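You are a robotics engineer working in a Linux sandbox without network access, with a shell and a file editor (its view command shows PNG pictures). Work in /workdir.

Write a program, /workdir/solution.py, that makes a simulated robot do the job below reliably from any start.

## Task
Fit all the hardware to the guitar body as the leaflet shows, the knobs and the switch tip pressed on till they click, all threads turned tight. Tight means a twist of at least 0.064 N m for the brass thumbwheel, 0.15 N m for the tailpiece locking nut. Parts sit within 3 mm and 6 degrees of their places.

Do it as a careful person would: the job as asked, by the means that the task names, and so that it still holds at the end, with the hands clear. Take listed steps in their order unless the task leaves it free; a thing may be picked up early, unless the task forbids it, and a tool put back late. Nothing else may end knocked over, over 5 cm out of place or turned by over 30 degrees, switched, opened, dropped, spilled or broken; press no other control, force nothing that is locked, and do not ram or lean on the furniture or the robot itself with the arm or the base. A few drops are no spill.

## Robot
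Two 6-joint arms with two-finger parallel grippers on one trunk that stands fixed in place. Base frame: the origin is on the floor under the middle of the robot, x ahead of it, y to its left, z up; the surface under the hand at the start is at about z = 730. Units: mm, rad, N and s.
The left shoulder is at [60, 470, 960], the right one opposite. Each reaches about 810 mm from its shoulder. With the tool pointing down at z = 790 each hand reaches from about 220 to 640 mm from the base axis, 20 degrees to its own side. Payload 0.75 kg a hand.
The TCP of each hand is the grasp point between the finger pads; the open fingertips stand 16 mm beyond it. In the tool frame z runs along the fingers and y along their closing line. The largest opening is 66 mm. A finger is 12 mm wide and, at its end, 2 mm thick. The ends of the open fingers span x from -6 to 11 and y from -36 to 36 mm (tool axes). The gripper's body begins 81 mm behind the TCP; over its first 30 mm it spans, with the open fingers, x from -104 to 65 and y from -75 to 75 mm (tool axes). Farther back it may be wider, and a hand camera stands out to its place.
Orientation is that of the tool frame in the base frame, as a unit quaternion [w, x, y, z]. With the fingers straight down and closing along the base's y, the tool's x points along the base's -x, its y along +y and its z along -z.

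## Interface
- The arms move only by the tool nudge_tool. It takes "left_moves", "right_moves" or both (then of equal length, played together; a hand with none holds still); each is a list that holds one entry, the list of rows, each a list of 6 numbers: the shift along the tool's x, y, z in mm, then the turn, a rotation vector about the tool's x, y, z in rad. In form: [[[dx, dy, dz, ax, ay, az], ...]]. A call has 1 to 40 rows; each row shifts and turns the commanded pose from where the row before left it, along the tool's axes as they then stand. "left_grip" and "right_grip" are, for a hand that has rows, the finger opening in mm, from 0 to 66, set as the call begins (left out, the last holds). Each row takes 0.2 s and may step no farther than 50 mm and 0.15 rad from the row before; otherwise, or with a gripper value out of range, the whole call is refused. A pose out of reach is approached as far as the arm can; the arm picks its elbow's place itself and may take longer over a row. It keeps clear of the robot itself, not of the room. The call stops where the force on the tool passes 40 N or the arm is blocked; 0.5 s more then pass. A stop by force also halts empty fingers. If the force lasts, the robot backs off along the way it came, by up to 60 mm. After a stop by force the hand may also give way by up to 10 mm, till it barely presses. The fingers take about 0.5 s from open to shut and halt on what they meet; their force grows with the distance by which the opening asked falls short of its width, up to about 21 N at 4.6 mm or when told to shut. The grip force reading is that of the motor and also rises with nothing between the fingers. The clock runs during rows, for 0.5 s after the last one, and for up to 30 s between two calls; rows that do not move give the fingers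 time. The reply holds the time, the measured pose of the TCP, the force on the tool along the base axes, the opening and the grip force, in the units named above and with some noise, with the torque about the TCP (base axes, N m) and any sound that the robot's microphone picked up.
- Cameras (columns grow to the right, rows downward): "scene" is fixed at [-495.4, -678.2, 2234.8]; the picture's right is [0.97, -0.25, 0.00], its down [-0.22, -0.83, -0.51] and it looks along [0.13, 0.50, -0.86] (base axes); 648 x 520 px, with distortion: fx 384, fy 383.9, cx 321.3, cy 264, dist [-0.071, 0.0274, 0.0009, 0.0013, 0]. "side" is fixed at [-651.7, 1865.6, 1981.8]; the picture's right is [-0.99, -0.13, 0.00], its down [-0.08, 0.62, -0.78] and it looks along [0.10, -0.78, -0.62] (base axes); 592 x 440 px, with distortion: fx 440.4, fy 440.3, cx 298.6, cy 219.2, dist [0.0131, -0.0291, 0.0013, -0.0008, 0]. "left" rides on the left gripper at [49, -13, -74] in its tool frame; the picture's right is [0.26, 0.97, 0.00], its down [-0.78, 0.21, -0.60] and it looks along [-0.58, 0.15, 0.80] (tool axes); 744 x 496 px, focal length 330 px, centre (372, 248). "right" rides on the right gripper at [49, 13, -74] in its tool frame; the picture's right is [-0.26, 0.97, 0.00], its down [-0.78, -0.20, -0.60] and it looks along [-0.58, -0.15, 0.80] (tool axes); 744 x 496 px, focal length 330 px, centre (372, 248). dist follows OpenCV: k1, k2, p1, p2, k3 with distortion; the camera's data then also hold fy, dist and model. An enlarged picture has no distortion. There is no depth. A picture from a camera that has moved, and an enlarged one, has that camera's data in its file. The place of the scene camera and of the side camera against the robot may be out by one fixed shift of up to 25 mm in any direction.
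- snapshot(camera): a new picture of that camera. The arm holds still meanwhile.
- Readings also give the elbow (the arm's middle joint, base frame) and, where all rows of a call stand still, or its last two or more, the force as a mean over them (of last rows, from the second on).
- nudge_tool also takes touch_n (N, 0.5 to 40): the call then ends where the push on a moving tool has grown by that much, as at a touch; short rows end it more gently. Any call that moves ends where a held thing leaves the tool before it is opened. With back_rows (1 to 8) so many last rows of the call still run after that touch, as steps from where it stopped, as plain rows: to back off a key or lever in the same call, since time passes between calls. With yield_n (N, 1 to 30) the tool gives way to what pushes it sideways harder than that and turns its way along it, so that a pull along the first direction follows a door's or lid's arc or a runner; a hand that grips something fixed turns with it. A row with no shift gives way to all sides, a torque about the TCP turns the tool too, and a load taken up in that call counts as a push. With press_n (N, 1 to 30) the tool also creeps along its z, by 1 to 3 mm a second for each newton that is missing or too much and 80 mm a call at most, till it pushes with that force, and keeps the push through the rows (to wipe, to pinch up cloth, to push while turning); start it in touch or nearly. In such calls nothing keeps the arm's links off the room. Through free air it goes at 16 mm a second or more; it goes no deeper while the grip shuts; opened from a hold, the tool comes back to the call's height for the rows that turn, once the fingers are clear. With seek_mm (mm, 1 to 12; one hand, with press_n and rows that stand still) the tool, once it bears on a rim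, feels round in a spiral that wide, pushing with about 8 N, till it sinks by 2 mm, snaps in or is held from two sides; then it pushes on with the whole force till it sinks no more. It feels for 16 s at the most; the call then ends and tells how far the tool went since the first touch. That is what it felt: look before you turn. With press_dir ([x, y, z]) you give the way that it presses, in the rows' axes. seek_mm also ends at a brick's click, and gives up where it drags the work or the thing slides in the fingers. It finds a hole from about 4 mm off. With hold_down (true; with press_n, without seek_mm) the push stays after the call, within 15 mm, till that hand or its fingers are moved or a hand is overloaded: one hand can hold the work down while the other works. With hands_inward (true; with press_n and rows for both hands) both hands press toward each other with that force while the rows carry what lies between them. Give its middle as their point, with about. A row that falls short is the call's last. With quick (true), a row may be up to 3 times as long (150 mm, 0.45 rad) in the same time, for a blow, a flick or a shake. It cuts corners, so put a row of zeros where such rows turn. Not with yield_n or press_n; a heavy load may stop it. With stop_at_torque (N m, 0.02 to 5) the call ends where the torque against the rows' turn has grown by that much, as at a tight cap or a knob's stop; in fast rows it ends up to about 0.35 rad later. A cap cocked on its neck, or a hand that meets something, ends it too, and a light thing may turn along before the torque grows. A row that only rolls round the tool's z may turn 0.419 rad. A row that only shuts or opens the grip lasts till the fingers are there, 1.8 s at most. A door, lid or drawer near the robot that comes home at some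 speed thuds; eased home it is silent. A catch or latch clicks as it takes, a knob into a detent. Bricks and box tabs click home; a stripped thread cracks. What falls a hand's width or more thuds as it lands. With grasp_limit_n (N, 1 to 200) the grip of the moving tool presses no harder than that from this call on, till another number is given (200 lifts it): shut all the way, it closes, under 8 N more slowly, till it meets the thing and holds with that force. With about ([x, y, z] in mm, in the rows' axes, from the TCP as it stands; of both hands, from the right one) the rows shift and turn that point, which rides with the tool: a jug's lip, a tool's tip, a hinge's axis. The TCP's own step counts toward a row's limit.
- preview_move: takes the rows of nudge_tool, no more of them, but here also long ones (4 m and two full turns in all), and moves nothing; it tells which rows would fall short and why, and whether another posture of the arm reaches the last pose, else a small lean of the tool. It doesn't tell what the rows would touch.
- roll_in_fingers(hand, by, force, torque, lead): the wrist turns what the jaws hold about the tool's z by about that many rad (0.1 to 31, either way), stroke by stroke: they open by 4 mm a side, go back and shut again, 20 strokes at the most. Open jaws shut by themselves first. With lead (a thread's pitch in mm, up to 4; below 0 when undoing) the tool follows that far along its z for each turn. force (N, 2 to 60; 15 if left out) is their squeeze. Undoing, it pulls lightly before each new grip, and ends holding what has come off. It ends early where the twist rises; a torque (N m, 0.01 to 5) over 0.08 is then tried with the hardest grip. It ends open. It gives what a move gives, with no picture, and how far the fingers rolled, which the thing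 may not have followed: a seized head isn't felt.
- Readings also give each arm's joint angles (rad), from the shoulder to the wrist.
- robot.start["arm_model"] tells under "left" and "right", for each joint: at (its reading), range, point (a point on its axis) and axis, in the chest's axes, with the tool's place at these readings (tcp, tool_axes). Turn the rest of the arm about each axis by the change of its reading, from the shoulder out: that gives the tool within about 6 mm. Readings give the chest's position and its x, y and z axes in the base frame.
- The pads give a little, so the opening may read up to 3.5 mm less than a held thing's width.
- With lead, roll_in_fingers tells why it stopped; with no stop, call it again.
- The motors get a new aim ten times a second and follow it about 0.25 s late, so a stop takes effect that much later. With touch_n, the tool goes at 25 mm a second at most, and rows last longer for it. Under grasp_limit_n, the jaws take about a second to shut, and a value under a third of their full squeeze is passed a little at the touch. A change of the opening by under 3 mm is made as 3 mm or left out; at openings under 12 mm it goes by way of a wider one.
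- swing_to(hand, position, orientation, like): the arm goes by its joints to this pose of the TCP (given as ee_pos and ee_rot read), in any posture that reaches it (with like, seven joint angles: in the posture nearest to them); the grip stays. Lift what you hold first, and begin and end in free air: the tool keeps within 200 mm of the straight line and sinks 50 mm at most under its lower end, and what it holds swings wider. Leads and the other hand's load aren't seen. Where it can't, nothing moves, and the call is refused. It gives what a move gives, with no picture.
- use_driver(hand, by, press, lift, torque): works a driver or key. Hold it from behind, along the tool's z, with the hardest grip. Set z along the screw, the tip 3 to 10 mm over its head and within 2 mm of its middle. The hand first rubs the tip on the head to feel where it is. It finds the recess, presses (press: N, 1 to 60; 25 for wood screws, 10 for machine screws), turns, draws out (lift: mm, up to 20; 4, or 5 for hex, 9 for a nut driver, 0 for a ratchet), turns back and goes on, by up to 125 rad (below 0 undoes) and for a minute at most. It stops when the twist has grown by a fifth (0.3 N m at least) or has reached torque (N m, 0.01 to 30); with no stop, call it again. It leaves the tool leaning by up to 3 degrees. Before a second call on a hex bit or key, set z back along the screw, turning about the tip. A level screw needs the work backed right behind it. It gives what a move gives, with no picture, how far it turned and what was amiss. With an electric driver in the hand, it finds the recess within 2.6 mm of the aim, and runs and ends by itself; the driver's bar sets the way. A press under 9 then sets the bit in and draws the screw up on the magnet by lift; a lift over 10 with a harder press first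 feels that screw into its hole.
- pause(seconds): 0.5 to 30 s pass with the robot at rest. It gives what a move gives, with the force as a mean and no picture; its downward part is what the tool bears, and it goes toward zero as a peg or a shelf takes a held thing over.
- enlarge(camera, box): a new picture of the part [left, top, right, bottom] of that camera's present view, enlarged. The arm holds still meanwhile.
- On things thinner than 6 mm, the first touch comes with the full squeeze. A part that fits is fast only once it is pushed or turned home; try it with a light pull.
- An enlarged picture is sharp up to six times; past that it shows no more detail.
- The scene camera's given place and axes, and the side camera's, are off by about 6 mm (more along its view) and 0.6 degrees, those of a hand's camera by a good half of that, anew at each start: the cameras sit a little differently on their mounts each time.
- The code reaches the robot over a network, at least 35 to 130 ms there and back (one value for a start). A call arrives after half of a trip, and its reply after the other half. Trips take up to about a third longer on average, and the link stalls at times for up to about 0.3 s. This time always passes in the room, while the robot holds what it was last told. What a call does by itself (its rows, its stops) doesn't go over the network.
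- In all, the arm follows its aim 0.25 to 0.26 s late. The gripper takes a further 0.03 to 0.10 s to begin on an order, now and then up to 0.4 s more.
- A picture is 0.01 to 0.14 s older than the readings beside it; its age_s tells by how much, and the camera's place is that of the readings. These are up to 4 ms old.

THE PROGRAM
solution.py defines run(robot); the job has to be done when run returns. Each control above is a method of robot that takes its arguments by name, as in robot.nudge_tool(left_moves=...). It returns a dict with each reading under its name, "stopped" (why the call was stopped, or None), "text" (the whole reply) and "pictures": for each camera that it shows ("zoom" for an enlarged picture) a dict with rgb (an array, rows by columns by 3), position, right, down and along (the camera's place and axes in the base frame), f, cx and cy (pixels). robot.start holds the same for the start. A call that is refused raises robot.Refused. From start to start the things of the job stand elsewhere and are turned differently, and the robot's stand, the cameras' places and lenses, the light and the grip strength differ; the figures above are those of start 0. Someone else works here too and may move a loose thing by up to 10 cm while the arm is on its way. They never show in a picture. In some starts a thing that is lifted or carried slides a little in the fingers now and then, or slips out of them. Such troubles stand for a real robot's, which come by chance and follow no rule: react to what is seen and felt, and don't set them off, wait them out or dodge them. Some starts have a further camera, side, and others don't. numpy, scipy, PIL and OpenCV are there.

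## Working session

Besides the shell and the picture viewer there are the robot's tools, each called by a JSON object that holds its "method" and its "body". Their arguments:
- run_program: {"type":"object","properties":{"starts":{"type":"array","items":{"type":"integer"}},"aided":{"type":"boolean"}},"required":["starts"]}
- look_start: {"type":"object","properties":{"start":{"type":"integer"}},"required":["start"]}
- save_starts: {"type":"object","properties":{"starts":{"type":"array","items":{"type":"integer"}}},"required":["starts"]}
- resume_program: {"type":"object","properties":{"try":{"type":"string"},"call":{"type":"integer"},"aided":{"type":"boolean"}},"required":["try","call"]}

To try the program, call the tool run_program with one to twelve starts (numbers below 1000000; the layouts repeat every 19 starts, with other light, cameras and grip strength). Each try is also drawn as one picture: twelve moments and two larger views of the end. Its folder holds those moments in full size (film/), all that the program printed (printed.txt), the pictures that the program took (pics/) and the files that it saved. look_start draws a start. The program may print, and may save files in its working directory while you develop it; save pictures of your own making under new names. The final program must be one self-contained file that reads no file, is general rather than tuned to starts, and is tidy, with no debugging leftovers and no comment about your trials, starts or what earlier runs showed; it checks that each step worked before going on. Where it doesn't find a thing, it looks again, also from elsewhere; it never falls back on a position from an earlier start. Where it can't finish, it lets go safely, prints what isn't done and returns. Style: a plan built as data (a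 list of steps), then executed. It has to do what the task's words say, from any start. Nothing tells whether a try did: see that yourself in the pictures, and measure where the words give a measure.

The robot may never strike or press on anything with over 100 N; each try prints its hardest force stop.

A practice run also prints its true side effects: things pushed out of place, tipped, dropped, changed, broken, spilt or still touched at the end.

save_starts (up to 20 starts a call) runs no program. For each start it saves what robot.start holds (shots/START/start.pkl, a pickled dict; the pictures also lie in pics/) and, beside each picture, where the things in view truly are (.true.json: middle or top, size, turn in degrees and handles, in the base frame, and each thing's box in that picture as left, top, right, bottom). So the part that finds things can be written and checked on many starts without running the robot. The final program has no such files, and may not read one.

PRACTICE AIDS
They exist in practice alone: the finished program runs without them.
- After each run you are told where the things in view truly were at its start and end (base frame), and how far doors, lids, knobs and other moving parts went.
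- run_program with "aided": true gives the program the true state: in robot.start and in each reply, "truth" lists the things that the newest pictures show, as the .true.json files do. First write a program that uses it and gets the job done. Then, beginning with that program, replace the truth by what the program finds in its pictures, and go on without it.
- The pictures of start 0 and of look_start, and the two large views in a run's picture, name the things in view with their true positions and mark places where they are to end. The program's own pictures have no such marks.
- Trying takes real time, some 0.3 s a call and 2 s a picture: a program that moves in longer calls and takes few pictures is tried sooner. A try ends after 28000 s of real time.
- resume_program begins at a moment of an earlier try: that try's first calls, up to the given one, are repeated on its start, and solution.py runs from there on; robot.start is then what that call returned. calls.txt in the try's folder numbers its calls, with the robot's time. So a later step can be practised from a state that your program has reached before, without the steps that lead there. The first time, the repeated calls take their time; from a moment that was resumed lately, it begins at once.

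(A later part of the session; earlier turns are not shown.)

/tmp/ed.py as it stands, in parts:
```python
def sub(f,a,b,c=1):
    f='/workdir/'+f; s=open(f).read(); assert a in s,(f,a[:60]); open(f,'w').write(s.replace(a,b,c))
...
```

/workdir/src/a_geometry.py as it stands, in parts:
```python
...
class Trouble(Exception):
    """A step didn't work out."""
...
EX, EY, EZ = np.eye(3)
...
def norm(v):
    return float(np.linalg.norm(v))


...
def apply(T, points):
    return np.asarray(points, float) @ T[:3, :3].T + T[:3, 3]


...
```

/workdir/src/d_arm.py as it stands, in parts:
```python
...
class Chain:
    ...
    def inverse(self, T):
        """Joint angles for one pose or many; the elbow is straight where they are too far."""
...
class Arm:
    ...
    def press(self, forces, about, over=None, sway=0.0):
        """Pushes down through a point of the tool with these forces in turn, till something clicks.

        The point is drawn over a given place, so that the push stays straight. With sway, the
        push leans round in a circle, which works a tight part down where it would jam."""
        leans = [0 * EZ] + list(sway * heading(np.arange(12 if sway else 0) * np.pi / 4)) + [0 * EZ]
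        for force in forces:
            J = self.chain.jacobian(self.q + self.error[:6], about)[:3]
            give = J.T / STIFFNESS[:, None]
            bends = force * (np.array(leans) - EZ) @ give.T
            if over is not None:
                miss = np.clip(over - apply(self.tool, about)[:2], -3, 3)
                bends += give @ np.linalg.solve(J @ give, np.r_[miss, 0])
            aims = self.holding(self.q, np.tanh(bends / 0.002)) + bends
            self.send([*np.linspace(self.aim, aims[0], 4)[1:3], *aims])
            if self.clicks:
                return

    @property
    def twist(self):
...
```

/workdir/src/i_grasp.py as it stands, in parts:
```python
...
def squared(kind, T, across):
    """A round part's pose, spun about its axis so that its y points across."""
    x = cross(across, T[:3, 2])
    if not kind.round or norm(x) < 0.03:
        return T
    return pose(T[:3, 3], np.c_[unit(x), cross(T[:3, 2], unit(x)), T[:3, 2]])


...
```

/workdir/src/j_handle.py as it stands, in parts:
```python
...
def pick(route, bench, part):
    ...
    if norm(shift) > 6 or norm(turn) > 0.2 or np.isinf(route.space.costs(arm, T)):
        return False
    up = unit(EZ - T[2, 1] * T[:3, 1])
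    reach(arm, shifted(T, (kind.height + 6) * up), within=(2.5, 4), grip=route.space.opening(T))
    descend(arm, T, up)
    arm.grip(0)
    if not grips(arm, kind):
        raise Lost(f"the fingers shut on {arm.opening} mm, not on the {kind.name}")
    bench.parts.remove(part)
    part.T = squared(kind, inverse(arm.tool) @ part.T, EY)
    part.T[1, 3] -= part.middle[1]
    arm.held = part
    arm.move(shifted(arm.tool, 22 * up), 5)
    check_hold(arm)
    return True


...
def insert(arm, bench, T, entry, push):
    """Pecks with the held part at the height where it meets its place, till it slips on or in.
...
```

```bash
cd /workdir; cat src/i_grasp.py src/e_bench.py src/g_travel.py
```

```text
# ----------------------------------------------------------------------------
# Planning how to hold a part, and where to set it down if one hold won't bring it home.
# ----------------------------------------------------------------------------
HOVER = 32.0            # a hand takes its last look from this far above a part
GAPS = (16, 10, 6)      # how much wider than a part the fingers open, as there is room
MOVE_COST = 2.0
FULL_TURN = 48          # a stroke goes by notches, so many to a turn


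def side_hold(tilt, low):
    """The tool's pose on an upright part, with the fingers' lowest corner this far up its side."""
    R = pointing(0, tilt)
    anchor = R @ (PAD_X + 3.9 * np.tanh(tilt / 0.5), 0, FINGER_END)
    lowest = min((R @ (PAD_X + 4.9 * s, 0, FINGER_END))[2] for s in PAIR)
    return pose((-anchor[0], 0, low - lowest), R)


def poke(tilt):
    """The tool's pose with the lowest corner of the shut fingers on a point."""
    R = pointing(0, tilt)
    return pose(-min((R @ (PAD_X + 4.6 * s, 0, FINGER_END) for s in PAIR), key=lambda p: p[2]), R)


def backed_off(poses):
    """The tool's poses from which it takes its last look before it goes to these."""
    return poses_of(poses[..., :3, 3] + HOVER * unit(EZ - poses[..., :3, 2]), poses[..., :3, :3])


def cap_hold(kind, tilt, depth):
    """The tool's pose on a cap, from any side, with the fingers' ends this far past its middle."""
    R = pointing(0, tilt)
    return pose(kind.middle + np.cos(tilt) * EZ - R @ (PAD_X, 0, FINGER_END - depth), R)


def holds(kind):
    """The ways to hold a part, as poses of the tool in its frame, and what each costs."""
    if kind in CAPS:
        found = [(cap_hold(kind, a * DEG, depth), cost)
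                 for a in range(-180, 180, 5) for depth, cost in ((3.5, 0), (1.5, 0.3))]
    else:
        found = [(side_hold(a * DEG, kind.low), 0) for a in range(-50, 51, 5)]
    return map(np.array, zip(*found))


def spins(kind):
    """The turns about its upright axis that leave a part as it is."""
    return poses_of(np.zeros(3), about_axis(2, np.arange(0, 360, 15 if kind.round else 180) * DEG))


def squared(kind, T, across):
    """A round part's pose, spun about its axis so that its y points across."""
    x = cross(across, T[:3, 2])
    if not kind.round or norm(x) < 0.03:
        return T
    return pose(T[:3, 3], np.c_[unit(x), cross(T[:3, 2], unit(x)), T[:3, 2]])


class Space:
    """The room that the things on the bench leave to a hand that works on a part."""

    def __init__(self, bench, part, width=None):
        self.width = part.kind.width if width is None else width
        self.ground = bench.heights(part)
        self.near, self.far = widened(self.ground, 1), widened(self.ground, 13)

    def clearance(self, poses, points, heights):
        points = carried(poses, points)
        return (points[..., 2] - height_at(heights, points)).min(-1)

    def finger_costs(self, poses):
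        """For each gap, what it costs to bring the fingers to these poses and to open them so."""
        costs, clear = [], self.clearance(poses, finger_points(self.width), self.near)
        for k, extra in enumerate(GAPS[::-1]):
            clear = np.minimum(clear, self.clearance(poses, finger_points(self.width + extra), self.near))
            costs.append(np.where(clear > -2, 1.5 * short_of(clear, 0.6), np.inf) + (0.9, 0.3, 0)[k])
        return np.array(costs[::-1])

    def opening(self, T):
        return self.width + GAPS[self.finger_costs(T).argmin()]

    def costs(self, arm, poses):
        """How awkward these poses of the tool are for an arm; infinite where it can't take them."""
        shape, poses = poses.shape[:-2], poses.reshape(-1, 4, 4)
        costs = np.full(len(poses), np.inf)
        index = np.flatnonzero((abs(poses[:, 2, 1]) < 0.5) & (poses[:, 2, 2] < -0.55))
        room = np.minimum(arm.room(poses[index]), arm.room(pose(HOVER * EZ) @ poses[index]))
        index, room = index[room > -0.1], room[room > -0.1]
        room = np.minimum(room, arm.room(backed_off(poses[index])) + 0.05)
        index, room = index[room > -0.1], room[room > -0.1]
        body = self.clearance(poses[index], BODY_POINTS, self.far)
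        index, room, body = index[body > 1], room[body > 1], body[body > 1]
        R = poses[index, :3, :3]
        costs[index] = (self.finger_costs(poses[index]).min(0) + 1.5 * short_of(room, 0.25) + 20 * short_of(room, 0)
                        + 0.03 * short_of(body, 20) + 0.3 * short_of(body, 7) + 10 * R[:, 2, 1] ** 2
                        + 2.2 * (1 + R[:, 2, 2]) + 0.4 * (1 + R[:, 2] @ arm.mount[:3, 2]))
        return costs.reshape(shape)

    def stages(self, kind):
        """Poses in which a part can be set down on the guitar or the board, and what each costs."""
        free = sum(cv2.distanceTransform((self.ground == z).astype(np.uint8), cv2.DIST_L2, 3) for z in (0, TOP))
        ways = [about_axis(2, a * DEG) for a in range(0, 180, 180 if kind.round else 15)]
        ways += [about_axis(2, a * DEG) @ ON_SIDE for a in range(0, 360, 20) if kind in CAPS]
        found = []
        while (room := free.max() - kind.width / 2) > (12 if kind.round else 2):
            cell = np.unravel_index(free.argmax(), free.shape)
            place = np.r_[MAP_CORNER + cell, self.ground[cell]]
            paint(free, circle(place, 45 if kind.round else 22), 0)
            for R in ways:
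                lies = R[2, 2] < 0.5
                T = pose(place + lies * (EZ * kind.width / 2 - R @ kind.middle), R)
                under, beside = (height_at(self.ground, apply(T, p)) - place[2]
                                 for p in (0.75 * kind.points, kind.points + 6 * kind.normals))
                if not under.any() and beside.max() <= 0:
                    found.append((T, 0.3 * lies + 0.02 * (1 + lies) * short_of(room, 25)))
        return found


def best_stop(arm, space, stops, costs):
    """The cheapest of these poses for the part that an arm holds, spun as suits it best; and its index."""
    poses = stops[:, None] @ spins(arm.held.kind)
    total = space.costs(arm, poses @ inverse(arm.held.T)) + costs[:, None]
    best = np.unravel_index(total.argmin(), total.shape)
    if np.isinf(total[best]):
        raise Trouble(f"the {arm.held.kind.name} can't be put down as it is held")
    return poses[best], best[0]


class Route:
    """The cheapest way for a part from where it lies to its seat: which arm takes it first, and how."""

    def __init__(self, arms, bench, part, seat):
        self.kind, self.space = part.kind, Space(bench, part)
        self.plan(arms, part, [(seat, 0)])
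        if self.cost > 2 * MOVE_COST + 0.5:
            self.plan(arms, part, [(seat, 0)] + self.space.stages(part.kind))
        if np.isinf(self.cost):
            raise Trouble(f"no hand can bring the {part.kind.name} at {part.middle.round()} to its place")

    def plan(self, arms, part, stops):
        stops, stop_costs = map(np.array, zip(*stops))
        ways, way_costs = holds(self.kind)
        ways = spins(self.kind) @ ways[:, None]
        costs = np.array([[self.space.costs(arm, T @ ways).min(1) for arm in arms] for T in stops])
        self.stops, self.rest = stops, np.r_[0, np.full(len(stops) - 1, np.inf)]
        for _ in range(4):
            onward = (costs + self.rest[:, None, None]).min(0) + way_costs + MOVE_COST
            self.rest[1:] = ((costs + onward).min((1, 2)) + stop_costs)[1:]
        # A long part at the end of the reach may be taken with the pads a little askew to its sides.
        skews = np.array([0] if self.kind.round else range(-12, 13, 2)) * DEG
        start = squared(self.kind, part.T, cross(EZ, part.T[:3, 2]))
        start = np.array([turned(start, a * start[:3, 0], part.middle) @ ways for a in skews])
        total = (np.array([self.space.costs(arm, start) for arm in arms]) + onward[:, None, :, None]
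                 + (1.5 * (skews != 0) + 12 * abs(skews))[:, None, None])
        first = np.unravel_index(total.argmin(), total.shape)
        self.cost, self.arm, self.tool = total[first], arms[first[0]], start[first[1:]]

    def next_stop(self):
        """Where the part that is now held goes: its pose there, and whether that is its seat."""
        T, index = best_stop(self.arm, self.space, self.stops, self.rest)
        return T, index == 0


def stroke(arms, space, part, lows):
    """The arm and the tool's poses, in order, of the longest sweep that turns a part down its thread."""
    turns = poses_of(np.zeros(3), about_axis(2, -2 * np.pi * np.arange(2 * FULL_TURN) / FULL_TURN))
    best = 0, None, None
    for arm, tilt, low in product(arms, range(-35, 46, 5), lows):
        poses = pose(part.T[:3, 3]) @ turns @ side_hold(tilt * DEG, low)
        costs, q = space.costs(arm, poses), arm.joints_for(poses)
        fine = ((costs < 3) & (arm.chain.room(q) > 0.02) & (space.finger_costs(poses)[:2].min(0) < 1)
                & (abs(q - np.roll(q, 1, axis=0)).max(1) < 0.35))
        ends = np.flatnonzero(np.diff(np.r_[0, fine, 0]))
        for first, last in ends.reshape(-1, 2):
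            worth = min(last - first, 30) ** 0.5 / (1 + costs[first:last].mean() + 0.2 * (low - lows[0]))
            if last - first > 4 and worth + 1e-3 * (last - first) > best[0]:
                best = worth + 1e-3 * (last - first), arm, poses[first:last]
    if best[1] is None:
        raise Trouble(f"no hand can turn the {part.kind.name}")
    return best[1:]


# ----------------------------------------------------------------------------
# What is known of the bench: the parts' poses, and a height map of everything on it.
# ----------------------------------------------------------------------------
MAP_CORNER, MAP_SIZE = np.array([-340, -660]), (760, 1320)
LEAFLET_X = 222


@dataclass(eq=False)
class Part:
    kind: Kind
    T: np.ndarray               # in the work frame; in the tool's frame while it is held
    colour: str = ""
    fitted: bool = False
    oriented: bool = False      # whether it is known which end has the hole
    merit: float = 0.0          # how well it was recognised

    @property
    def middle(self):
        return apply(self.T, self.kind.middle)


def paint(heights, points, z):
    corners = np.round((np.asarray(points)[:, :2] - MAP_CORNER)[:, ::-1] * 8).astype(np.int32)
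    cv2.fillPoly(heights, [corners], float(z), shift=3)


def height_at(heights, points):
    i, j = np.moveaxis(np.round(points[..., :2] - MAP_CORNER).astype(int), -1, 0)
    return heights[np.clip(i, 0, MAP_SIZE[0] - 1), np.clip(j, 0, MAP_SIZE[1] - 1)]


def widened(heights, by):
    return cv2.dilate(heights, cv2.getStructuringElement(cv2.MORPH_ELLIPSE, (2 * by + 1, 2 * by + 1)))


def bare_heights():
    heights = np.full(MAP_SIZE, TABLE, np.float32)
    x0, x1, y0, y1 = BOARD
    paint(heights, rounded_box(x1 - x0, y1 - y0, 8)[0] + ((x0 + x1) / 2, (y0 + y1) / 2, 0), 0)
    paint(heights, binding(200)[0], TOP)
    for xy in CAVITIES:
        paint(heights, rounded_box(71, 39, 2)[0] + (*xy, 0), FLOOR)
    for x, y, length, width in BARS:
        paint(heights, rounded_box(length, width, 0.1)[0] + (x, y, 0), 7)
    for xy in PEGS:
        paint(heights, circle((*xy, 0), 5), 7)
    pins = [(POSTS, 6, 1.5), (POSTS, 2.5, 20.5), (STUDS, 7, 3), (STUDS, 3, 22),
            (VOLUME_POTS + TONE_POTS, 6, 2.6), (VOLUME_POTS + TONE_POTS, 3, 12),
            ([SWITCH], 16, 1), ([SWITCH], 7, 5), ([SWITCH], 1.8, 17)]
    for places, radius, height in pins:
        for xy in places:
            paint(heights, circle((*xy, 0), radius), TOP + height)
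    heights[LEAFLET_X - MAP_CORNER[0]:] = 300
    return heights


BARE = bare_heights()


class Bench:
    def __init__(self):
        self.parts = []

    def heights(self, without=None, loose=True):
        heights = BARE.copy()
        for part in self.parts:
            if part is not without and (loose or part.fitted):
                own = np.full(MAP_SIZE, TABLE, np.float32)
                corners = apply(part.T, part.kind.corners)
                paint(own, cv2.convexHull(corners[:, :2].astype(np.float32))[:, 0], corners[:, 2].max())
                heights = np.maximum(heights, own)
        return heights

    def in_sight(self, points, eye, without=None):
        """Which points nothing on the bench hides from the eye."""
        rises = np.array([1.5, 3, 4.5, 6, 8, 10, 12.5, 15, 18, 21, 25, 30, 36, 43, 50])
        way = eye - points
        on_way = points[:, None] + way[:, None] * rises[:, None] / np.maximum(way[:, None, 2:], 1)
        return (height_at(self.heights(without), on_way) < on_way[..., 2]).all(1)


# ----------------------------------------------------------------------------
# Getting about, and looking round.
# ----------------------------------------------------------------------------
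CRUISE = 88.0       # a hand on its way keeps all of itself and its load above this


def hand_points(arm):
    points = [finger_points(66), finger_points(0), BODY_POINTS]
    return np.vstack(points + ([apply(arm.held.T, arm.held.kind.corners)] if arm.held else []))


def raised(arm, T):
    """Pose T, lifted to cruising height and drawn in if that takes it out of reach."""
    T = shifted(T, max(CRUISE - apply(T, hand_points(arm))[:, 2].min(), 0) * EZ)
    out = apply(T, -arm.chain.hand * EZ) - arm.chain.shoulder - arm.error[6:9]
    return shifted(T, -max(norm(out) - 0.987 * (arm.chain.upper + arm.chain.fore), 0) * unit(out * (1, 1, 0)))


def rise(arm):
    T = raised(arm, arm.tool)
    if T[2, 3] > arm.tool[2, 3] + 8:
        arm.move(T, 20, learn=0.1)


def travel(arm, T, grip=None):
    """Rises, goes across by the joints, and ends at or above pose T."""
    rise(arm)
    T = raised(arm, T)
    turn = arm.joints_for(T) - arm.q
    count = int(1.5 * max(abs(turn).max() / 0.14, norm(gap(arm.tool, T)[:3]) / 45)) + 1
    shares = np.arange(1, count + 1) / count
    path = [arm.q + turn * s * s * (3 - 2 * s) for s in shares]
    lifted = arm.joints_for([raised(arm, arm.tool_at(q)) for q in path])
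    arm.follow([high if abs(high - q).max() < 0.6 else q for q, high in zip(path, lifted)], grip, learn=0.1)


def effort(arm, q):
    return abs(q - arm.q) @ np.array([1, 1, 1, 0.5, 0.5, 0.3])


def viewpoints(arm, targets, distance):
    """Poses within reach from which the camera sees a target clear of the fingers, and their cost."""
    ray = arm.mount[:3, :3] @ unit([0, -50, 330])
    azimuth, lean = np.meshgrid(np.arange(16) * np.pi / 8, [-0.25, 0, 0.25, 0.5, 0.7])
    axes = pointing(azimuth.ravel(), lean.ravel()) @ rot(turn_onto(ray, EZ))
    poses = poses_of(np.reshape(targets, (-1, 1, 3)) - axes @ (distance * ray + arm.mount[:3, 3]), axes).reshape(-1, 4, 4)
    points, sight = carried(poses, hand_points(arm)[::3]), poses[:, :3, :3] @ ray
    poses[:, :3, 3] += sight * (np.maximum(CRUISE - points[..., 2].min(1), 0) / sight[:, 2])[:, None]
    q = arm.joints_for(poses)
    fine = (arm.chain.room(q) > 0.1) & (points[..., 0].max(1) < LEAFLET_X - 30)
    return poses[fine], sight[fine], 0.15 * effort(arm, q[fine])


def unhidden(places, eyes):
    """Whether the guitar leaves the way from places to eyes free."""
    rays = eyes - places
    return height_at(BARE, places + rays * np.maximum(TOP - 1 - places[..., 2:], 0) / rays[..., 2:]) < np.maximum(
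        TOP - 1, places[..., 2] + 1)


def covered(arm, poses, places):
    """For each pose of the tool, which places its camera would see well, with the fingers open."""
    eyes = (poses @ arm.mount)[:, None, :3, 3]
    uv = arm.open_view.project((places - eyes) @ poses[:, :3, :3] + arm.mount[:3, 3])
    free = arm.open_view.sees(uv.reshape(-1, 2), border=25).reshape(uv.shape[:2])
    return free & (unit(eyes - places)[..., 2] > 0.75) & unhidden(places, eyes)


def tour(arm, bench, places, distance=230):
    """Looks at these places from above, and gives the pictures."""
    places, views = np.c_[places, height_at(BARE, places)], []
    while len(places):
        poses, sight, cost = viewpoints(arm, places[::len(places) // 25 + 1], distance)
        seen = covered(arm, poses, places)
        if not seen.any():
            break
        best = int((seen.mean(1) * (1.2 - cost.clip(0, 1) * 0.4 - (1 + sight[:, 2]))).argmax())
        travel(arm, poses[best], grip=66)
        views.append(look(arm, bench))
        places = places[~seen[best]]
    return views


def peer(arm, bench, middle, radius, way):
    """An enlarged picture of a place, looking as nearly as can be in the given direction."""
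    poses, sight, cost = viewpoints(arm, middle, 170)
    if not len(poses):
        raise Trouble(f"the {arm.side} hand can't look at {middle.round()}")
    hidden = ~unhidden(middle - 4 * EZ, (poses @ arm.mount)[:, :3, 3])
    travel(arm, poses[(cost - 6 * sight @ unit(way) + 3 * hidden).argmin()], grip=66)
    look(arm, bench)
    return close_up(arm, apply(inverse(arm.tool), middle + radius * np.vstack([np.eye(3), -np.eye(3)])))


def grid(x0, x1, y0, y1, step):
    return np.array(list(product(np.arange(x0, x1 + 0.1, step), np.arange(y0, y1 + 0.1, step))))


def parked(arm):
    return arm.chain.inverse(pose((300, 400 * np.sign(arm.chain.shoulder[1]), 1000), pointing(0, 0)))


def park(arm):
    travel(arm, arm.tool_at(parked(arm)))


def wake(arm, bench):
    """Finds the guitar with this hand's camera, and learns from it what the readings are off by."""
    side = np.sign(arm.chain.shoulder[1])
    for x, y, lean in ((350, 110, 0.05), (400, 60, 0.35), (420, 220, 0.1), (300, 20, 0.3)):
        arm.swing(arm.chain.inverse(pose((x, side * y, 1070), pointing(-0.3 * side, lean))))
        if look(arm, bench, search=True).located:
            break
    else:
        raise Trouble(f"the {arm.side} hand's camera doesn't find the guitar")
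    for distance, roll, pitch in ((300, 0.7, 1.2), (250, -0.6, 1.5), (200, 0.3, 0.8), (200, 1.6, 1.2)):
        poses, _, cost = viewpoints(arm, (-30, 50 * side, TOP), distance)
        q = arm.joints_for(poses)
        travel(arm, poses[(abs(q[:, 5] - side * roll) + abs(q[:, 4] - pitch) + cost).argmin()])
        look(arm, bench)
    arm.awake = True
```

```bash
cd /workdir; ls runs | tail -15; grep -v "  look" runs/030_start93/detail.txt | grep -A60 "STEP surround" | tail -70 | cut -c1-190; cat dev/x10.py; cat dev/devlog.py | head -60
```

```text
028_start143
028_start155
028_start158
028_start159
029_start143
030_start117
030_start138
030_start140
030_start155
030_start159
030_start76
030_start79
030_start82
030_start93
031_start159
[423 858s] STEP surround at (0, 0)
[423 858s]  PICK surround [101.0, -258.2, 11.5] right tilt -25 cost 6.1
[428 865s]   seen surround [101.0, -258.0, 11.4] [0.0, 0.0, 1.0] merit 1.00 p 143
[430 868s]   reach [-1.6, -1.0, -3.9] n 2
[435 874s]   reach [-2.7, -1.0, -6.0] n 4
[438 878s]   hold [0.8, 0.0, -0.7] [0.0, 0.1, -0.4] sup 1.00 w 44.9 p 144 [97.5, -260.5, 23.2] T[98.0, -260.0, 23.0] t1
[438 878s] RECOVER the surround can't be put down as it is held
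[438 878s] STEP surround at (0, 0)
[447 889s]  SEARCH [('round', [95.0, -260.0, 12.0], 0.91)] missing []
[447 889s]  PICK surround [95.1, -260.3, 11.5] right tilt -25 cost 5.7
[451 904s]   seen surround [95.1, -260.1, 11.5] [-0.0, 0.0, 1.0] merit 0.99 p 150
[454 908s]   reach [-1.2, -1.1, -3.9] n 3
[459 914s]   reach [-2.0, -0.9, -4.6] n 4
[462 918s]   hold [1.0, -0.0, 0.1] [0.3, 0.1, -0.2] sup 1.00 w 44.9 p 151 [91.9, -261.7, 22.4] T[92.0, -262.0, 22.0] t0
[462 918s] RECOVER the surround can't be put down as it is held
[462 918s] STEP surround at (0, 0)
[471 929s]  SEARCH [('round', [89.0, -263.0, 8.0], 0.91)] missing []
[471 929s]  PICK surround [88.8, -262.9, 8.0] right tilt -26 cost 5.9
[475 942s]   seen surround [88.7, -262.7, 8.0] [0.01, -0.16, 0.99] merit 1.00 p 157
[477 945s]   reach [-2.0, 0.1, -2.0] n 2
[479 948s]   reach [-0.2, -1.1, 0.5] n 1
[482 951s]   hold [-0.2, 0.1, -0.2] [-1.7, -1.1, -0.9] sup 1.00 w 44.9 p 158 [85.4, -266.8, 18.9] T[85.0, -267.0, 19.0] t7
[482 951s]  STAGE [-77.0, -104.0, 42.0] [0.0, 0.0, 1.0] tilt -26
[488 967s]   hold [0.0, -0.0, -0.0] [-0.1, -0.0, -0.0] sup 0.98 w 44.9 p 160 [-78.1, -103.2, 55.3] T[-78.0, -103.0, 55.0] t1
[489 969s]    bring [-77.0, -104.0, 46.0] miss [-1.2, -0.6, -2.7] z 43.3 Fz 2  T[-78.0, -105.0, 43.0] t0
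[490 970s]    bring [-77.0, -104.0, 40.0] miss [-0.0, -0.1, 2.9] z 42.9 Fz 6  T[-77.0, -104.0, 43.0] t0
[495 981s]  PICK surround [-77.1, -104.1, 46.0] left tilt -20 cost 2.5
[499 988s]   seen surround [-77.0, -103.8, 46.4] [0.0, 0.0, 1.0] merit 0.99 p 162
[500 990s]   reach [0.1, 0.8, -0.0] n 1
[503 993s]   reach [0.4, -0.6, -0.2] n 2
[506 997s]   hold [0.5, 0.1, -0.2] [-0.3, 0.2, -0.2] sup 0.93 w 44.9 p 163 [-76.3, -105.5, 66.0] T[-76.0, -105.0, 66.0] t0
[506 997s]  INSERT tilt -20
[512 1011s]   hold [-0.0, -0.0, 0.0] [-0.0, -0.2, 0.0] sup 1.00 w 44.9 p 165 [0.6, -0.1, 62.0] T[1.0, 0.0, 62.0] t0
[513 1012s]    bring [0.4, -0.7, 56.0] miss [-0.0, 0.6, 0.6] z 56.6 Fz 4  T[0.0, 0.0, 56.0] t0
[514 1014s]    bring [0.4, -0.7, 49.8] miss [-0.5, 0.7, -1.2] z 48.6 Fz 4  T[0.0, 0.0, 48.0] t0
[515 1016s]    bring [0.4, -0.7, 49.0] miss [-0.4, 0.9, -0.3] z 48.7 Fz -0  T[0.0, 0.0, 48.0] t1
[516 1016s]   hold [0.0, 0.0, 0.0] [-0.0, -0.0, -0.0] sup 1.00 w 44.9 p 166 [0.1, 0.2, 48.7] T[0.0, 0.0, 48.0] t1
[517 1017s]    bring [0.4, -0.7, 44.7] miss [0.1, -0.1, -1.0] z 43.7 Fz 3  T[1.0, 0.0, 43.0] t0
[518 1018s]    bring [0.4, -0.7, 40.7] miss [0.6, 0.1, 1.6] z 42.3 Fz 5  T[1.0, 0.0, 42.0] t0
[519 1020s]    bring [0.4, -0.7, 39.5] miss [1.3, -1.1, 2.9] z 42.4 Fz 5  T[1.0, -1.0, 42.0] t0
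[520 1021s]    press 3.0 [1.8, -1.9, 42.3] F [-1.0, 1.0, 8.0]  T[1.0, -1.0, 42.0] t0
[526 1026s]   measure [1.0, -0.7, 0.3] [-0.0, 0.1, -0.4] sup 0.79 True p 168 T[1.0, -1.0, 42.0] t0
[526 1026s] STEP surround at (0, -90)
[528 1036s]  PICK surround [100.9, -334.1, 11.6] right tilt -40 cost 4.3
[532 1046s]   seen surround [100.9, -334.0, 11.5] [0.0, 0.0, 1.0] merit 1.00 p 170
[534 1050s]   reach [-1.9, -0.3, -3.8] n 2
[536 1052s]   reach [0.1, -0.8, 0.1] n 1
[539 1056s]   hold [0.3, -0.1, -0.0] [0.2, -0.0, 0.1] sup 0.96 w 44.7 p 171 [98.0, -336.0, 23.5] T[98.0, -336.0, 23.0] t0
[539 1056s]  INSERT tilt -40
[544 1061s]   hold [0.0, 0.0, 0.1] [0.0, 0.1, 0.0] sup 0.99 w 44.7 p 173 [-0.1, -91.2, 64.4] T[0.0, -91.0, 64.0] t1
[545 1063s]    bring [-0.6, -90.6, 56.0] miss [-1.2, -2.0, -2.3] z 53.7 Fz 4  T[-2.0, -93.0, 54.0] t0
[546 1065s]    bring [-0.6, -90.6, 49.8] miss [-0.9, -0.8, -1.0] z 48.8 Fz 4  T[-1.0, -91.0, 49.0] t0
[547 1066s]    bring [-0.6, -90.6, 49.0] miss [-1.0, -0.8, -0.4] z 48.6 Fz 3  T[-1.0, -91.0, 49.0] t0
[548 1066s]   hold [0.0, -0.0, -0.0] [-0.0, -0.1, -0.0] sup 1.00 w 44.7 p 174 [-1.6, -91.4, 48.7] T[-1.0, -91.0, 49.0] t0
[549 1068s]    bring [-0.6, -90.6, 44.7] miss [0.2, -0.2, -2.0] z 42.7 Fz 3  T[0.0, -91.0, 43.0] t0
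[550 1069s]    bring [-0.6, -90.6, 40.7] miss [0.8, 0.3, 1.6] z 42.3 Fz 4  T[0.0, -90.0, 42.0] t0
[551 1070s]    bring [-0.6, -90.6, 39.5] miss [0.8, 0.4, 2.7] z 42.2 Fz 5  T[0.0, -90.0, 42.0] t0
[552 1072s]    press 3.0 [0.1, -90.3, 42.3] F [7.0, 9.0, 8.0]  T[0.0, -90.0, 42.0] t0
[558 1079s]   measure [0.7, 0.5, 0.3] [-0.0, 0.1, 0.0] sup 0.72 True p 176 T[0.0, -90.0, 42.0] t0
def resume(robot, path):
    r = Tap(robot); ROB.append(r)
    class U(pickle.Unpickler):
        def persistent_load(s, i): return r if i[0] == 'robot' else globals()[i[1]]
    job = U(open(path, 'rb')).load()
    for arm in job.arms:
        arm.read(robot.start); arm.command = getattr(arm, 'command', None)
        if arm.command is None: arm.stand()
    return job
def run(robot):
    job = resume(robot, '/workdir/runs/030_start159/state135.pkl')
    try: job.fit(PLAN[16])
    except Exception: traceback.print_exc(limit=-3, file=__import__('sys').stdout)
    save_log()


# ---- DEV ONLY
import pickle, time, os, traceback
np.set_printoptions(precision=2, suppress=True, linewidth=200)
LOG = []
class Tap:
    def __init__(s, r):
        s.r = r; s.start = r.start; s.Refused = r.Refused; s.n = 0; s.pic = 0; s.t = 0
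    def __getattr__(s, name):
        def f(**k):
            r = getattr(s.r, name)(**k); s.n += 1
            if name in ('snapshot', 'enlarge'): s.pic += 1
            if r.get('t'): s.t = r['t']
            LOG.append(('call', s.n, name, k, {a: b for a, b in r.items() if a != 'pictures'}))
            return r
        return f
def note(tag, **k): LOG.append((tag, k))
def save_log(): pickle.dump(LOG, open('log.pkl', 'wb'))
def overlay(name, view, sets, sc=1):
    im = view.rgb[:, :, ::-1].copy()
    if sc != 1: im = cv2.resize(im, None, fx=sc, fy=sc, interpolation=cv2.INTER_CUBIC)
    for E, col, mask in sets:
        uv = view.project(E[:, :3]); ok = view.sees(uv, mask) & (view.depth(E[:, :3]) > 20)
        for p in uv[ok]: cv2.circle(im, tuple(int(x) for x in ((p + 0.5) * sc - 0.5) * 16), 14, col, -1, cv2.LINE_AA, 4)
    cv2.imwrite(name + '.jpg', im, [cv2.IMWRITE_JPEG_QUALITY, 90])
_follow = Arm.follow
def follow(s, path, grip=None, learn=0.2, **o):
    q0, lead = s.q.copy(), s.slack.copy(); r = _follow(s, path, grip, learn, **o)
    note('follow', side=s.side, q0=q0, path=np.array(path), q=s.q.copy(), aim=s.aim.copy(), sag=lead, learn=learn, call=s.robot.n, miss=gap(s.tool, s.tool_at(path[-1])))
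    return r
Arm.follow = follow
_view = Arm.view
def view(s, box=None, f=None):
    v = _view(s, box, f); v.pic = s.robot.pic
    note('view', side=s.side, pic=v.pic, q=s.q.copy(), T=v.T.copy(), mount=s.mount, opening=s.opening, f=v.f, centre=v.centre, shape=v.rgb.shape, held=s.held and (s.held.kind.name, s.held.T.copy()), call=s.robot.n)
    return v
Arm.view = view
_look = look
def look(arm, bench, search=False):
    T = arm.tool; v = _look(arm, bench, search)
    note('look', side=arm.side, pic=v.pic, T=v.T.copy(), tool=arm.tool, q=arm.q.copy(), step=gap(T, arm.tool), support=v.fit.support, count=v.fit.count, located=v.located, cov=v.fit.cov, error=arm.error.copy())
    if VERBOSE or not v.located: print(f'  look {arm.side[0]} p{v.pic} c{arm.robot.n} sup {v.fit.support:.2f} n{v.fit.count}', gap(T, arm.tool)[:3], np.degrees(gap(T, arm.tool)[3:]), 'sd', np.sqrt(np.diag(v.fit.cov))[:3])
    if not v.located or v.fit.support < 0.8: overlay(f'look{v.pic:03d}', v, [(v.E, (0, 255, 0), v.used)])
    return v
VERBOSE = True

def sounds(arm):
    return [l for l in arm.heard.split('\n') if not l.startswith(('left', 'right', 'chest', 't:'))]
import io
class _P(pickle.Pickler):
    def persistent_id(s, o):
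        if isinstance(o, Tap): return ('robot',)
        if isinstance(o, type) and globals().get(o.__name__) is o and o.__module__ == __name__: return ('g', o.__name__)
        if isinstance(o, Kind): return ('g', [k for k, v in globals().items() if v is o][0])
def keep(name, robot, *things):
    _P(open(f'/workdir/dev/state_{name}.pkl', 'wb')).dump(things); print('KEPT', name, 'at call', robot.n)
def back(name, robot):
    class U(pickle.Unpickler):
        def persistent_load(s, i): return robot if i[0] == 'robot' else globals()[i[1]]
```

```bash
cd /workdir; cat /tmp/ed.py; cat > /tmp/e1.py <<'EOF'
import sys; sys.path.insert(0,'/tmp')
from ed import *
sub('src/d_arm.py', '''            if self.clicks:
                return

    @property''', '''            if self.clicks or sway and norm(over - apply(self.tool, about)[:2]) > 3:
                return

    @property''')
sub('src/d_arm.py', '''The point is drawn over a given place, so that the push stays straight. With sway, the
        push leans round in a circle, which works a tight part down where it would jam."""''',
'''The point is drawn over a given place, so that the push stays straight. With sway, the push
        leans round in a circle, which works a tight part down; it ends where the point strays."""''')
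sub('src/e_bench.py', '''    merit: float = 0.0          # how well it was recognised
''', '''    merit: float = 0.0          # how well it was recognised
    origin: np.ndarray = None   # its pose where it was last taken up
''')
sub('src/j_handle.py', '''    bench.parts.remove(part)
    part.T = squared(kind, inverse(arm.tool) @ part.T, EY)
''', '''    bench.parts.remove(part)
    part.origin, part.T = part.T, squared(kind, inverse(arm.tool) @ part.T, EY)
''')
sub('src/i_grasp.py', '''    """The cheapest of these poses for the part that an arm holds, spun as suits it best; and its index."""''',
'''    """The cheapest of these poses for the part that an arm holds, spun as suits it best; and its index.

    Where none will do as the part is held, it goes back to where it came from."""''')
sub('src/i_grasp.py', '''    if np.isinf(total[best]):
        raise Trouble(f"the {arm.held.kind.name} can't be put down as it is held")
    return poses[best], best[0]
''', '''    if np.isinf(total[best]):
        return squared(arm.held.kind, arm.held.origin, arm.held.grip_line), None
    return poses[best], best[0]
''')
EOF
grep -n "def squared" -A8 src/i_grasp.py | head -3; cat src/h_find.py
```

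```text
def sub(f,a,b,c=1):
    f='/workdir/'+f; s=open(f).read(); assert a in s,(f,a[:60]); open(f,'w').write(s.replace(a,b,c))
def cut(f,a,b,new):
    f='/workdir/'+f; s=open(f).read(); i=s.index(a); j=s.index(b,i); open(f,'w').write(s[:i]+new+s[j:])
50:def squared(kind, T, across):
51-    """A round part's pose, spun about its axis so that its y points across."""
52-    x = cross(across, T[:3, 2])
# ----------------------------------------------------------------------------
# Recognising loose parts in pictures.
# ----------------------------------------------------------------------------
CELL = 1.25
HOLE = 0.05     # contrast by which a hole shows
ON_SIDE = about_axis(1, np.pi / 2)
LEANS = np.array([np.eye(3)] + [rot(heading(a * np.pi / 6) * t * DEG) for t in range(4, 45, 4) for a in np.arange(12.0)])


def fixtures():
    """Where things are that pass for small parts: pins, rests, and the edges of guitar and bench."""
    found = np.ones(MAP_SIZE, np.float32)
    paint(found, np.array([(-197, -485), (LEAFLET_X - 20, -485), (LEAFLET_X - 20, 480), (-197, 480)]), 0)
    for xy in POSTS + STUDS + VOLUME_POTS + TONE_POTS + [SWITCH] + PEGS:
        paint(found, circle((*xy, 0), 7), 1)
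    for x, y, length, width in BARS:
        paint(found, rounded_box(length + 16, width + 16, 1)[0] + (x, y, 0), 1)
    for point in binding(400)[0]:
        paint(found, circle(point, 4), 1)
    return found


FIXTURES = fixtures()


def settled(kind, middle, axes, ground):
    """The pose, with about these axes, in which a part with its middle over this place lies lowest."""
    axes = LEANS @ axes
    skin = (kind.skin - kind.middle) @ np.swapaxes(axes, 1, 2)
    level = (height_at(ground, skin + middle) - skin[..., 2]).max(1)
    best = int((level + 0.6 * (np.arange(len(level)) > 0)).argmin())
    return pose(np.r_[middle[:2], level[best]] - axes[best] @ kind.middle, axes[best])


def fit_part(views, kind, T, ground, reaches):
    """Fits a resting part to the views. It is free to lean where the ground under it isn't flat."""
    middle = apply(T, kind.middle)
    uneven = np.ptp(height_at(ground, apply(T, kind.skin))) > 1
    lean = 0.1 if uneven else 0.01
    masks = [behind_guitar(view) if middle[2] < FLOOR else view.hidden for view in views]
    fit = fit_edges(views, kind.edges, T, [4, 4, 2 if uneven else 0.7, lean, lean, 0.25], reaches, masks, middle)
    return Part(kind, fit.T, merit=(fit.support + fit.worst) / 2 * min(1.0, 0.6 + 0.6 * fit.seen))


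def behind_guitar(view):
    mask, outline = view.hidden.copy(), np.c_[BINDING, np.full(len(BINDING), TOP)]
    if view.depth(outline).min() > 5:
        cv2.fillPoly(mask, [np.clip(view.project(outline), -2e4, 2e4).round().astype(np.int32)], 1)
    return mask


def colours(views, points, normals):
    """The colours of points of a surface, in each view that faces them."""
    found = [np.zeros((0, 3))]
    for view in views:
        uv = view.project(points)
        found.append(view.sample(uv[None])[0][view.sees(uv) & ((unit(view.T[:3, 3] - points) * normals).sum(1) > 0.2)])
    return np.vstack(found)


def shade(views, part):
    """Whether a knob is white or black: its top may glare, so the darker of its skin tells."""
    kind, R = part.kind, part.T[:3, :3]
    wall = colours(views, apply(part.T, kind.points + kind.middle), kind.normals @ R.T)
    top = colours(views, apply(part.T, 0.7 * kind.points + 2 * kind.middle), R[:, 2])
    dark = min([np.median(c.mean(1)) for c in (wall, top) if len(c) > 5], default=128)
    return "black" if dark < 72 else "white"


def overlap(a, b, margin=0):
    """How much two parts cover each other from above, as a share of the smaller."""
    boxes = [apply(p.T, p.kind.corners + margin * np.tile(p.kind.normals, (2, 1))) for p in (a, b)]
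    boxes = [cv2.convexHull(box[:, :2].astype(np.float32)) for box in boxes]
    return cv2.intersectConvexConvex(*boxes)[0] / min(cv2.contourArea(box) for box in boxes)


# -- From afar: matching outlines from above

def doubled(x, y):
    """Directions as unit vectors of twice their angle, so that opposite ones are alike."""
    return unit(np.stack([(x * x - y * y).sum(-1), (2 * x * y).sum(-1)], -1))


def edge_map(view, level):
    """The picture's edges as if they lay at this level, seen from above; and the map's corner."""
    eye = view.T[:3, 3]
    low = np.maximum(eye[:2] - (eye[2] - level), (-250, -510))
    high = np.minimum(eye[:2] + (eye[2] - level), (LEAFLET_X, 510))
    x, y = np.meshgrid(*[np.arange(a, max(b, a + 160), CELL) for a, b in zip(low, high)], indexing="ij")
    uv = view.project(np.dstack([x, y, np.full_like(x, level)]))
    seen = view.sees(uv.reshape(-1, 2), behind_guitar(view) if level < FLOOR else None, 5).reshape(x.shape)
    across, along = np.gradient(view.sample(uv), axis=(0, 1))
    size = np.sqrt((across ** 2 + along ** 2).sum(-1))
    found = doubled(across, along) * (np.clip((size - 3) / 9, 0, 1) * seen)[..., None]
    return cv2.GaussianBlur(found.astype(np.float32), (0, 0), 0.8), np.r_[low, level]


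def outlines(kind):
    """The ways a part may lie: its yaws, its axes, its outline from above, and the height of that."""
    yield range(0, 180, 180 if kind.round else 6), np.eye(3), np.vstack([kind.ring, kind.marks]), kind.height
    if kind in CAPS:
        yield range(0, 180, 20), ON_SIDE, rim(kind.height, kind.width, 1.0, (0, 0, 0), step=1.2), kind.width / 2


def guesses(view, found, corner, kind, ground):
    """Poses at which a part's outline matches an edge map best."""
    eye, half = view.T[:3, 3], int(kind.length * 0.62 / CELL) + 3
    for yaws, face, outline, height in outlines(kind):
        scale = (eye[2] - corner[2]) / (eye[2] - corner[2] + 8 - height)
        yaws, scores = about_axis(2, np.array(yaws) * DEG), []
        for yaw in yaws:
            E = moved(outline, pose(R=yaw))
            pattern = np.zeros((2 * half + 1, 2 * half + 1, 2), np.float32)
            np.add.at(pattern, tuple(np.round(E[:, :2] * scale / CELL).astype(int).T + half),
                      doubled(E[:, 6:7], E[:, 7:8]) / len(E))
            scores.append(cv2.matchTemplate(found, pattern, cv2.TM_CCORR))
        best, which = np.max(scores, axis=0), np.argmax(scores, axis=0)
        peaks = np.argwhere((best == cv2.dilate(best, np.ones((9, 9)))) & (best > 0.26))
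        for i, j in sorted(peaks, key=lambda p: -best[tuple(p)])[:24 if kind.round else 3]:
            place = corner + CELL * np.array([i + half, j + half, 0])
            axes, above, middle = yaws[which[i, j]] @ face, kind.middle * (face is not ON_SIDE), place
            for _ in range(2):
                T = settled(kind, middle, axes, ground)
                top = apply(T, kind.middle + above)[2]
                middle = eye + (place - eye) * (top - eye[2]) / (place[2] - eye[2]) - T[:3, :3] @ above
            if abs(top - corner[2]) < 24:
                yield settled(kind, middle, axes, ground)


def recognise(views, bench, known=(), levels=(8,)):
    """The parts that these views show besides the known ones. Large ones come first, and hide small ones."""
    ground, parts = bench.heights(loose=False), list(known)
    maps = [(view, *edge_map(view, level)) for view in views for level in levels]
    for kinds, least in (([SURROUND, PICKUP, TAILPIECE, BRIDGE], 0.5), ([SHIM], 0.5), ([KNOB, WHEEL, NUT, TIP], 0.25)):
        tried, fitted = [], []
        for (view, found, corner), kind in product(maps, kinds):
            for T in guesses(view, found, corner, kind, ground):
                guess = Part(kind, T)
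                if any(overlap(guess, p) > 0.4 for p in parts if norm(p.middle - guess.middle) < 70) or any(
                        p.kind is kind and norm(p.middle - guess.middle) < 2 and abs(p.T[:3, 2] @ T[:3, 2]) > 0.98
                        and abs(p.T[:3, 0] @ T[:3, 0]) > 0.98 for p in tried):
                    continue
                tried.append(guess)
                near = [v for v in views if v is view or (v.sees(v.project([guess.middle]))[0]
                                                          and unit(v.T[:3, 3] - guess.middle)[2] > 0.65)]
                part = fit_part(near, kind, T, ground, (6, 4, 2))
                if 0.15 < part.merit < 0.5 and len(near) > 1:
                    part.merit = max(part.merit, 0.75 * fit_part([view], kind, part.T, ground, (3, 2)).merit)
                if part.merit > least and not is_false(near, part):
                    part.colour = shade(near, part) if kind is KNOB else ""
                    fitted.append(part)
        for part in sorted(fitted, key=rank, reverse=True):
            if all(overlap(part, p) < 0.25 for p in parts):
                parts.append(part)
    return parts[len(known):]


def is_false(views, part):
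    """Whether a supposed part has the colour of something else, or is something fixed to the bench."""
    kind = part.kind
    face = kind.points * (0.93 if kind is SURROUND else 0.55) + (1 + np.sign(part.T[2, 2])) * kind.middle
    inside = colours(views, apply(part.T, face if abs(part.T[2, 2]) > 0.7 else kind.middle + 0.3 * kind.points), EZ)
    if not len(inside):
        return True
    red, green, blue = inside.T / (inside.mean(1) + 20)
    teal, warm = np.mean((green + blue) / 2 - red > 0.23) > 0.6, np.median(red - blue) > 0.31
    holes = [sign or 0 for sign in hole_signs(views, part)] if kind in (WHEEL, NUT) else [0, 0]
    if kind is WHEEL and holes[1] < HOLE:
        return True
    mirrors = kind in (NUT, BRIDGE, TAILPIECE) and (part.merit > 0.55 or max(holes) > 4 * HOLE)
    return (not mirrors and (teal or kind in CAPS and warm)) or (kind in CAPS and height_at(FIXTURES, part.middle) > 0)


def rank(part):
    """Of two readings of one thing, the one that explains more edges is the likelier."""
    return part.merit + 0.004 * part.kind.width + 0.15 * (part.kind is WHEEL)


# -- From near: trying every way a small part may lie at a place

def slid(views, kind, T, reach):
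    """Pose T, slid over the ground to where the part's edges match the views best, and how well."""
    ticks = np.arange(-reach, reach + 0.1, 0.75)
    shifts, score = np.array(list(product(ticks, ticks, [0]))), 0
    for view in views:
        eye = apply(inverse(T), view.T[:3, 3])
        E = moved(kind.edges(eye, 0.6), T)
        E = E[::len(E) // 60 + 1]
        normal = in_picture(view, E)[1] * 0.55 * view.f / norm(eye)
        uv = view.project(E[:, :3] + shifts[:, None])
        slope = view.sample(uv + normal) - view.sample(uv - normal)
        seen = view.sees(uv.reshape(-1, 2)).reshape(uv.shape[:2])
        score = score + np.where(seen, np.minimum(strength(slope, E[None, :, 9:12]), 24) / 24, 0.3).mean(1) / len(views)
    return shifted(T, shifts[score.argmax()]), score.max()


def identify(views, middle, ground):
    """The small part that close views show near a place."""
    starts = []
    for kind in (KNOB, WHEEL, NUT, TIP):
        ways = [np.eye(3)] + [about_axis(2, a * DEG) @ ON_SIDE for a in range(0, 180, 15) if kind in CAPS]
        poses = [settled(kind, middle, axes, ground) for axes in ways]
        for out in heading(np.arange(6) * np.pi / 3):
            T = settled(kind, middle + 4 * out, np.eye(3), ground)
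            poses += [T] * all(norm(gap(T, other)[2:] * (0.03, 1, 1, 0)) > 0.1 for other in poses)
        found = sorted((slid(views, kind, T, 6) for T in poses), key=lambda pair: -pair[1])
        for T, _ in found[:3]:
            axes = np.eye(3) if T[2, 2] > 0.6 else about_axis(2, np.arctan2(T[1, 2], T[0, 2])) @ ON_SIDE
            starts += [(kind, T), (kind, settled(kind, apply(T, kind.middle), axes, ground))]
    parts = [fit_part(views, kind, T, ground, (8, 5, 3, 2)) for kind, T in starts]
    part = max((p for p in parts if p.kind is not WHEEL or not is_false(views, p)), key=rank)
    part.colour = shade(views, part) if part.kind is KNOB else ""
    return part


def hole_signs(views, part):
    """For a cap's lower and upper end: how much its middle stands out as a hole; None if not seen."""
    kind, signs = part.kind, []
    out = heading(np.arange(24) * np.pi / 12)
    for z, way in ((0, -1), (kind.height, 1)):
        found = []
        for view in views:
            uv = np.array([view.project(apply(part.T, out * r + z * EZ)) for r in (0.6 * kind.bore, kind.bore + 1.3)])
            seen = view.sees(uv[0]) & view.sees(uv[1])
            if way * unit(view.T[:3, 3] - part.middle) @ part.T[:3, 2] > 0.33 and seen.sum() > 12:
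                inner, outer = view.sample(uv)[:, seen]
                contrast = (inner - outer) @ unit(np.median(inner - outer, axis=0))
                found.append(np.percentile(contrast, 40) / (norm(np.median(outer, axis=0)) + 40))
        signs.append(max(found, default=None))
    return signs


def orient(views, part):
    """Turns a cap's pose over if its hole is seen at the other end. Tells whether an end was seen."""
    lower, upper = hole_signs(views, part)
    if part.kind in CAPS and (HOLE if lower is None else lower) < (HOLE if upper is None else upper):
        part.T = part.T @ pose(part.kind.height * EZ, about_axis(0, np.pi))
    part.oriented = (lower, upper) != (None, None)
    return part.oriented
```

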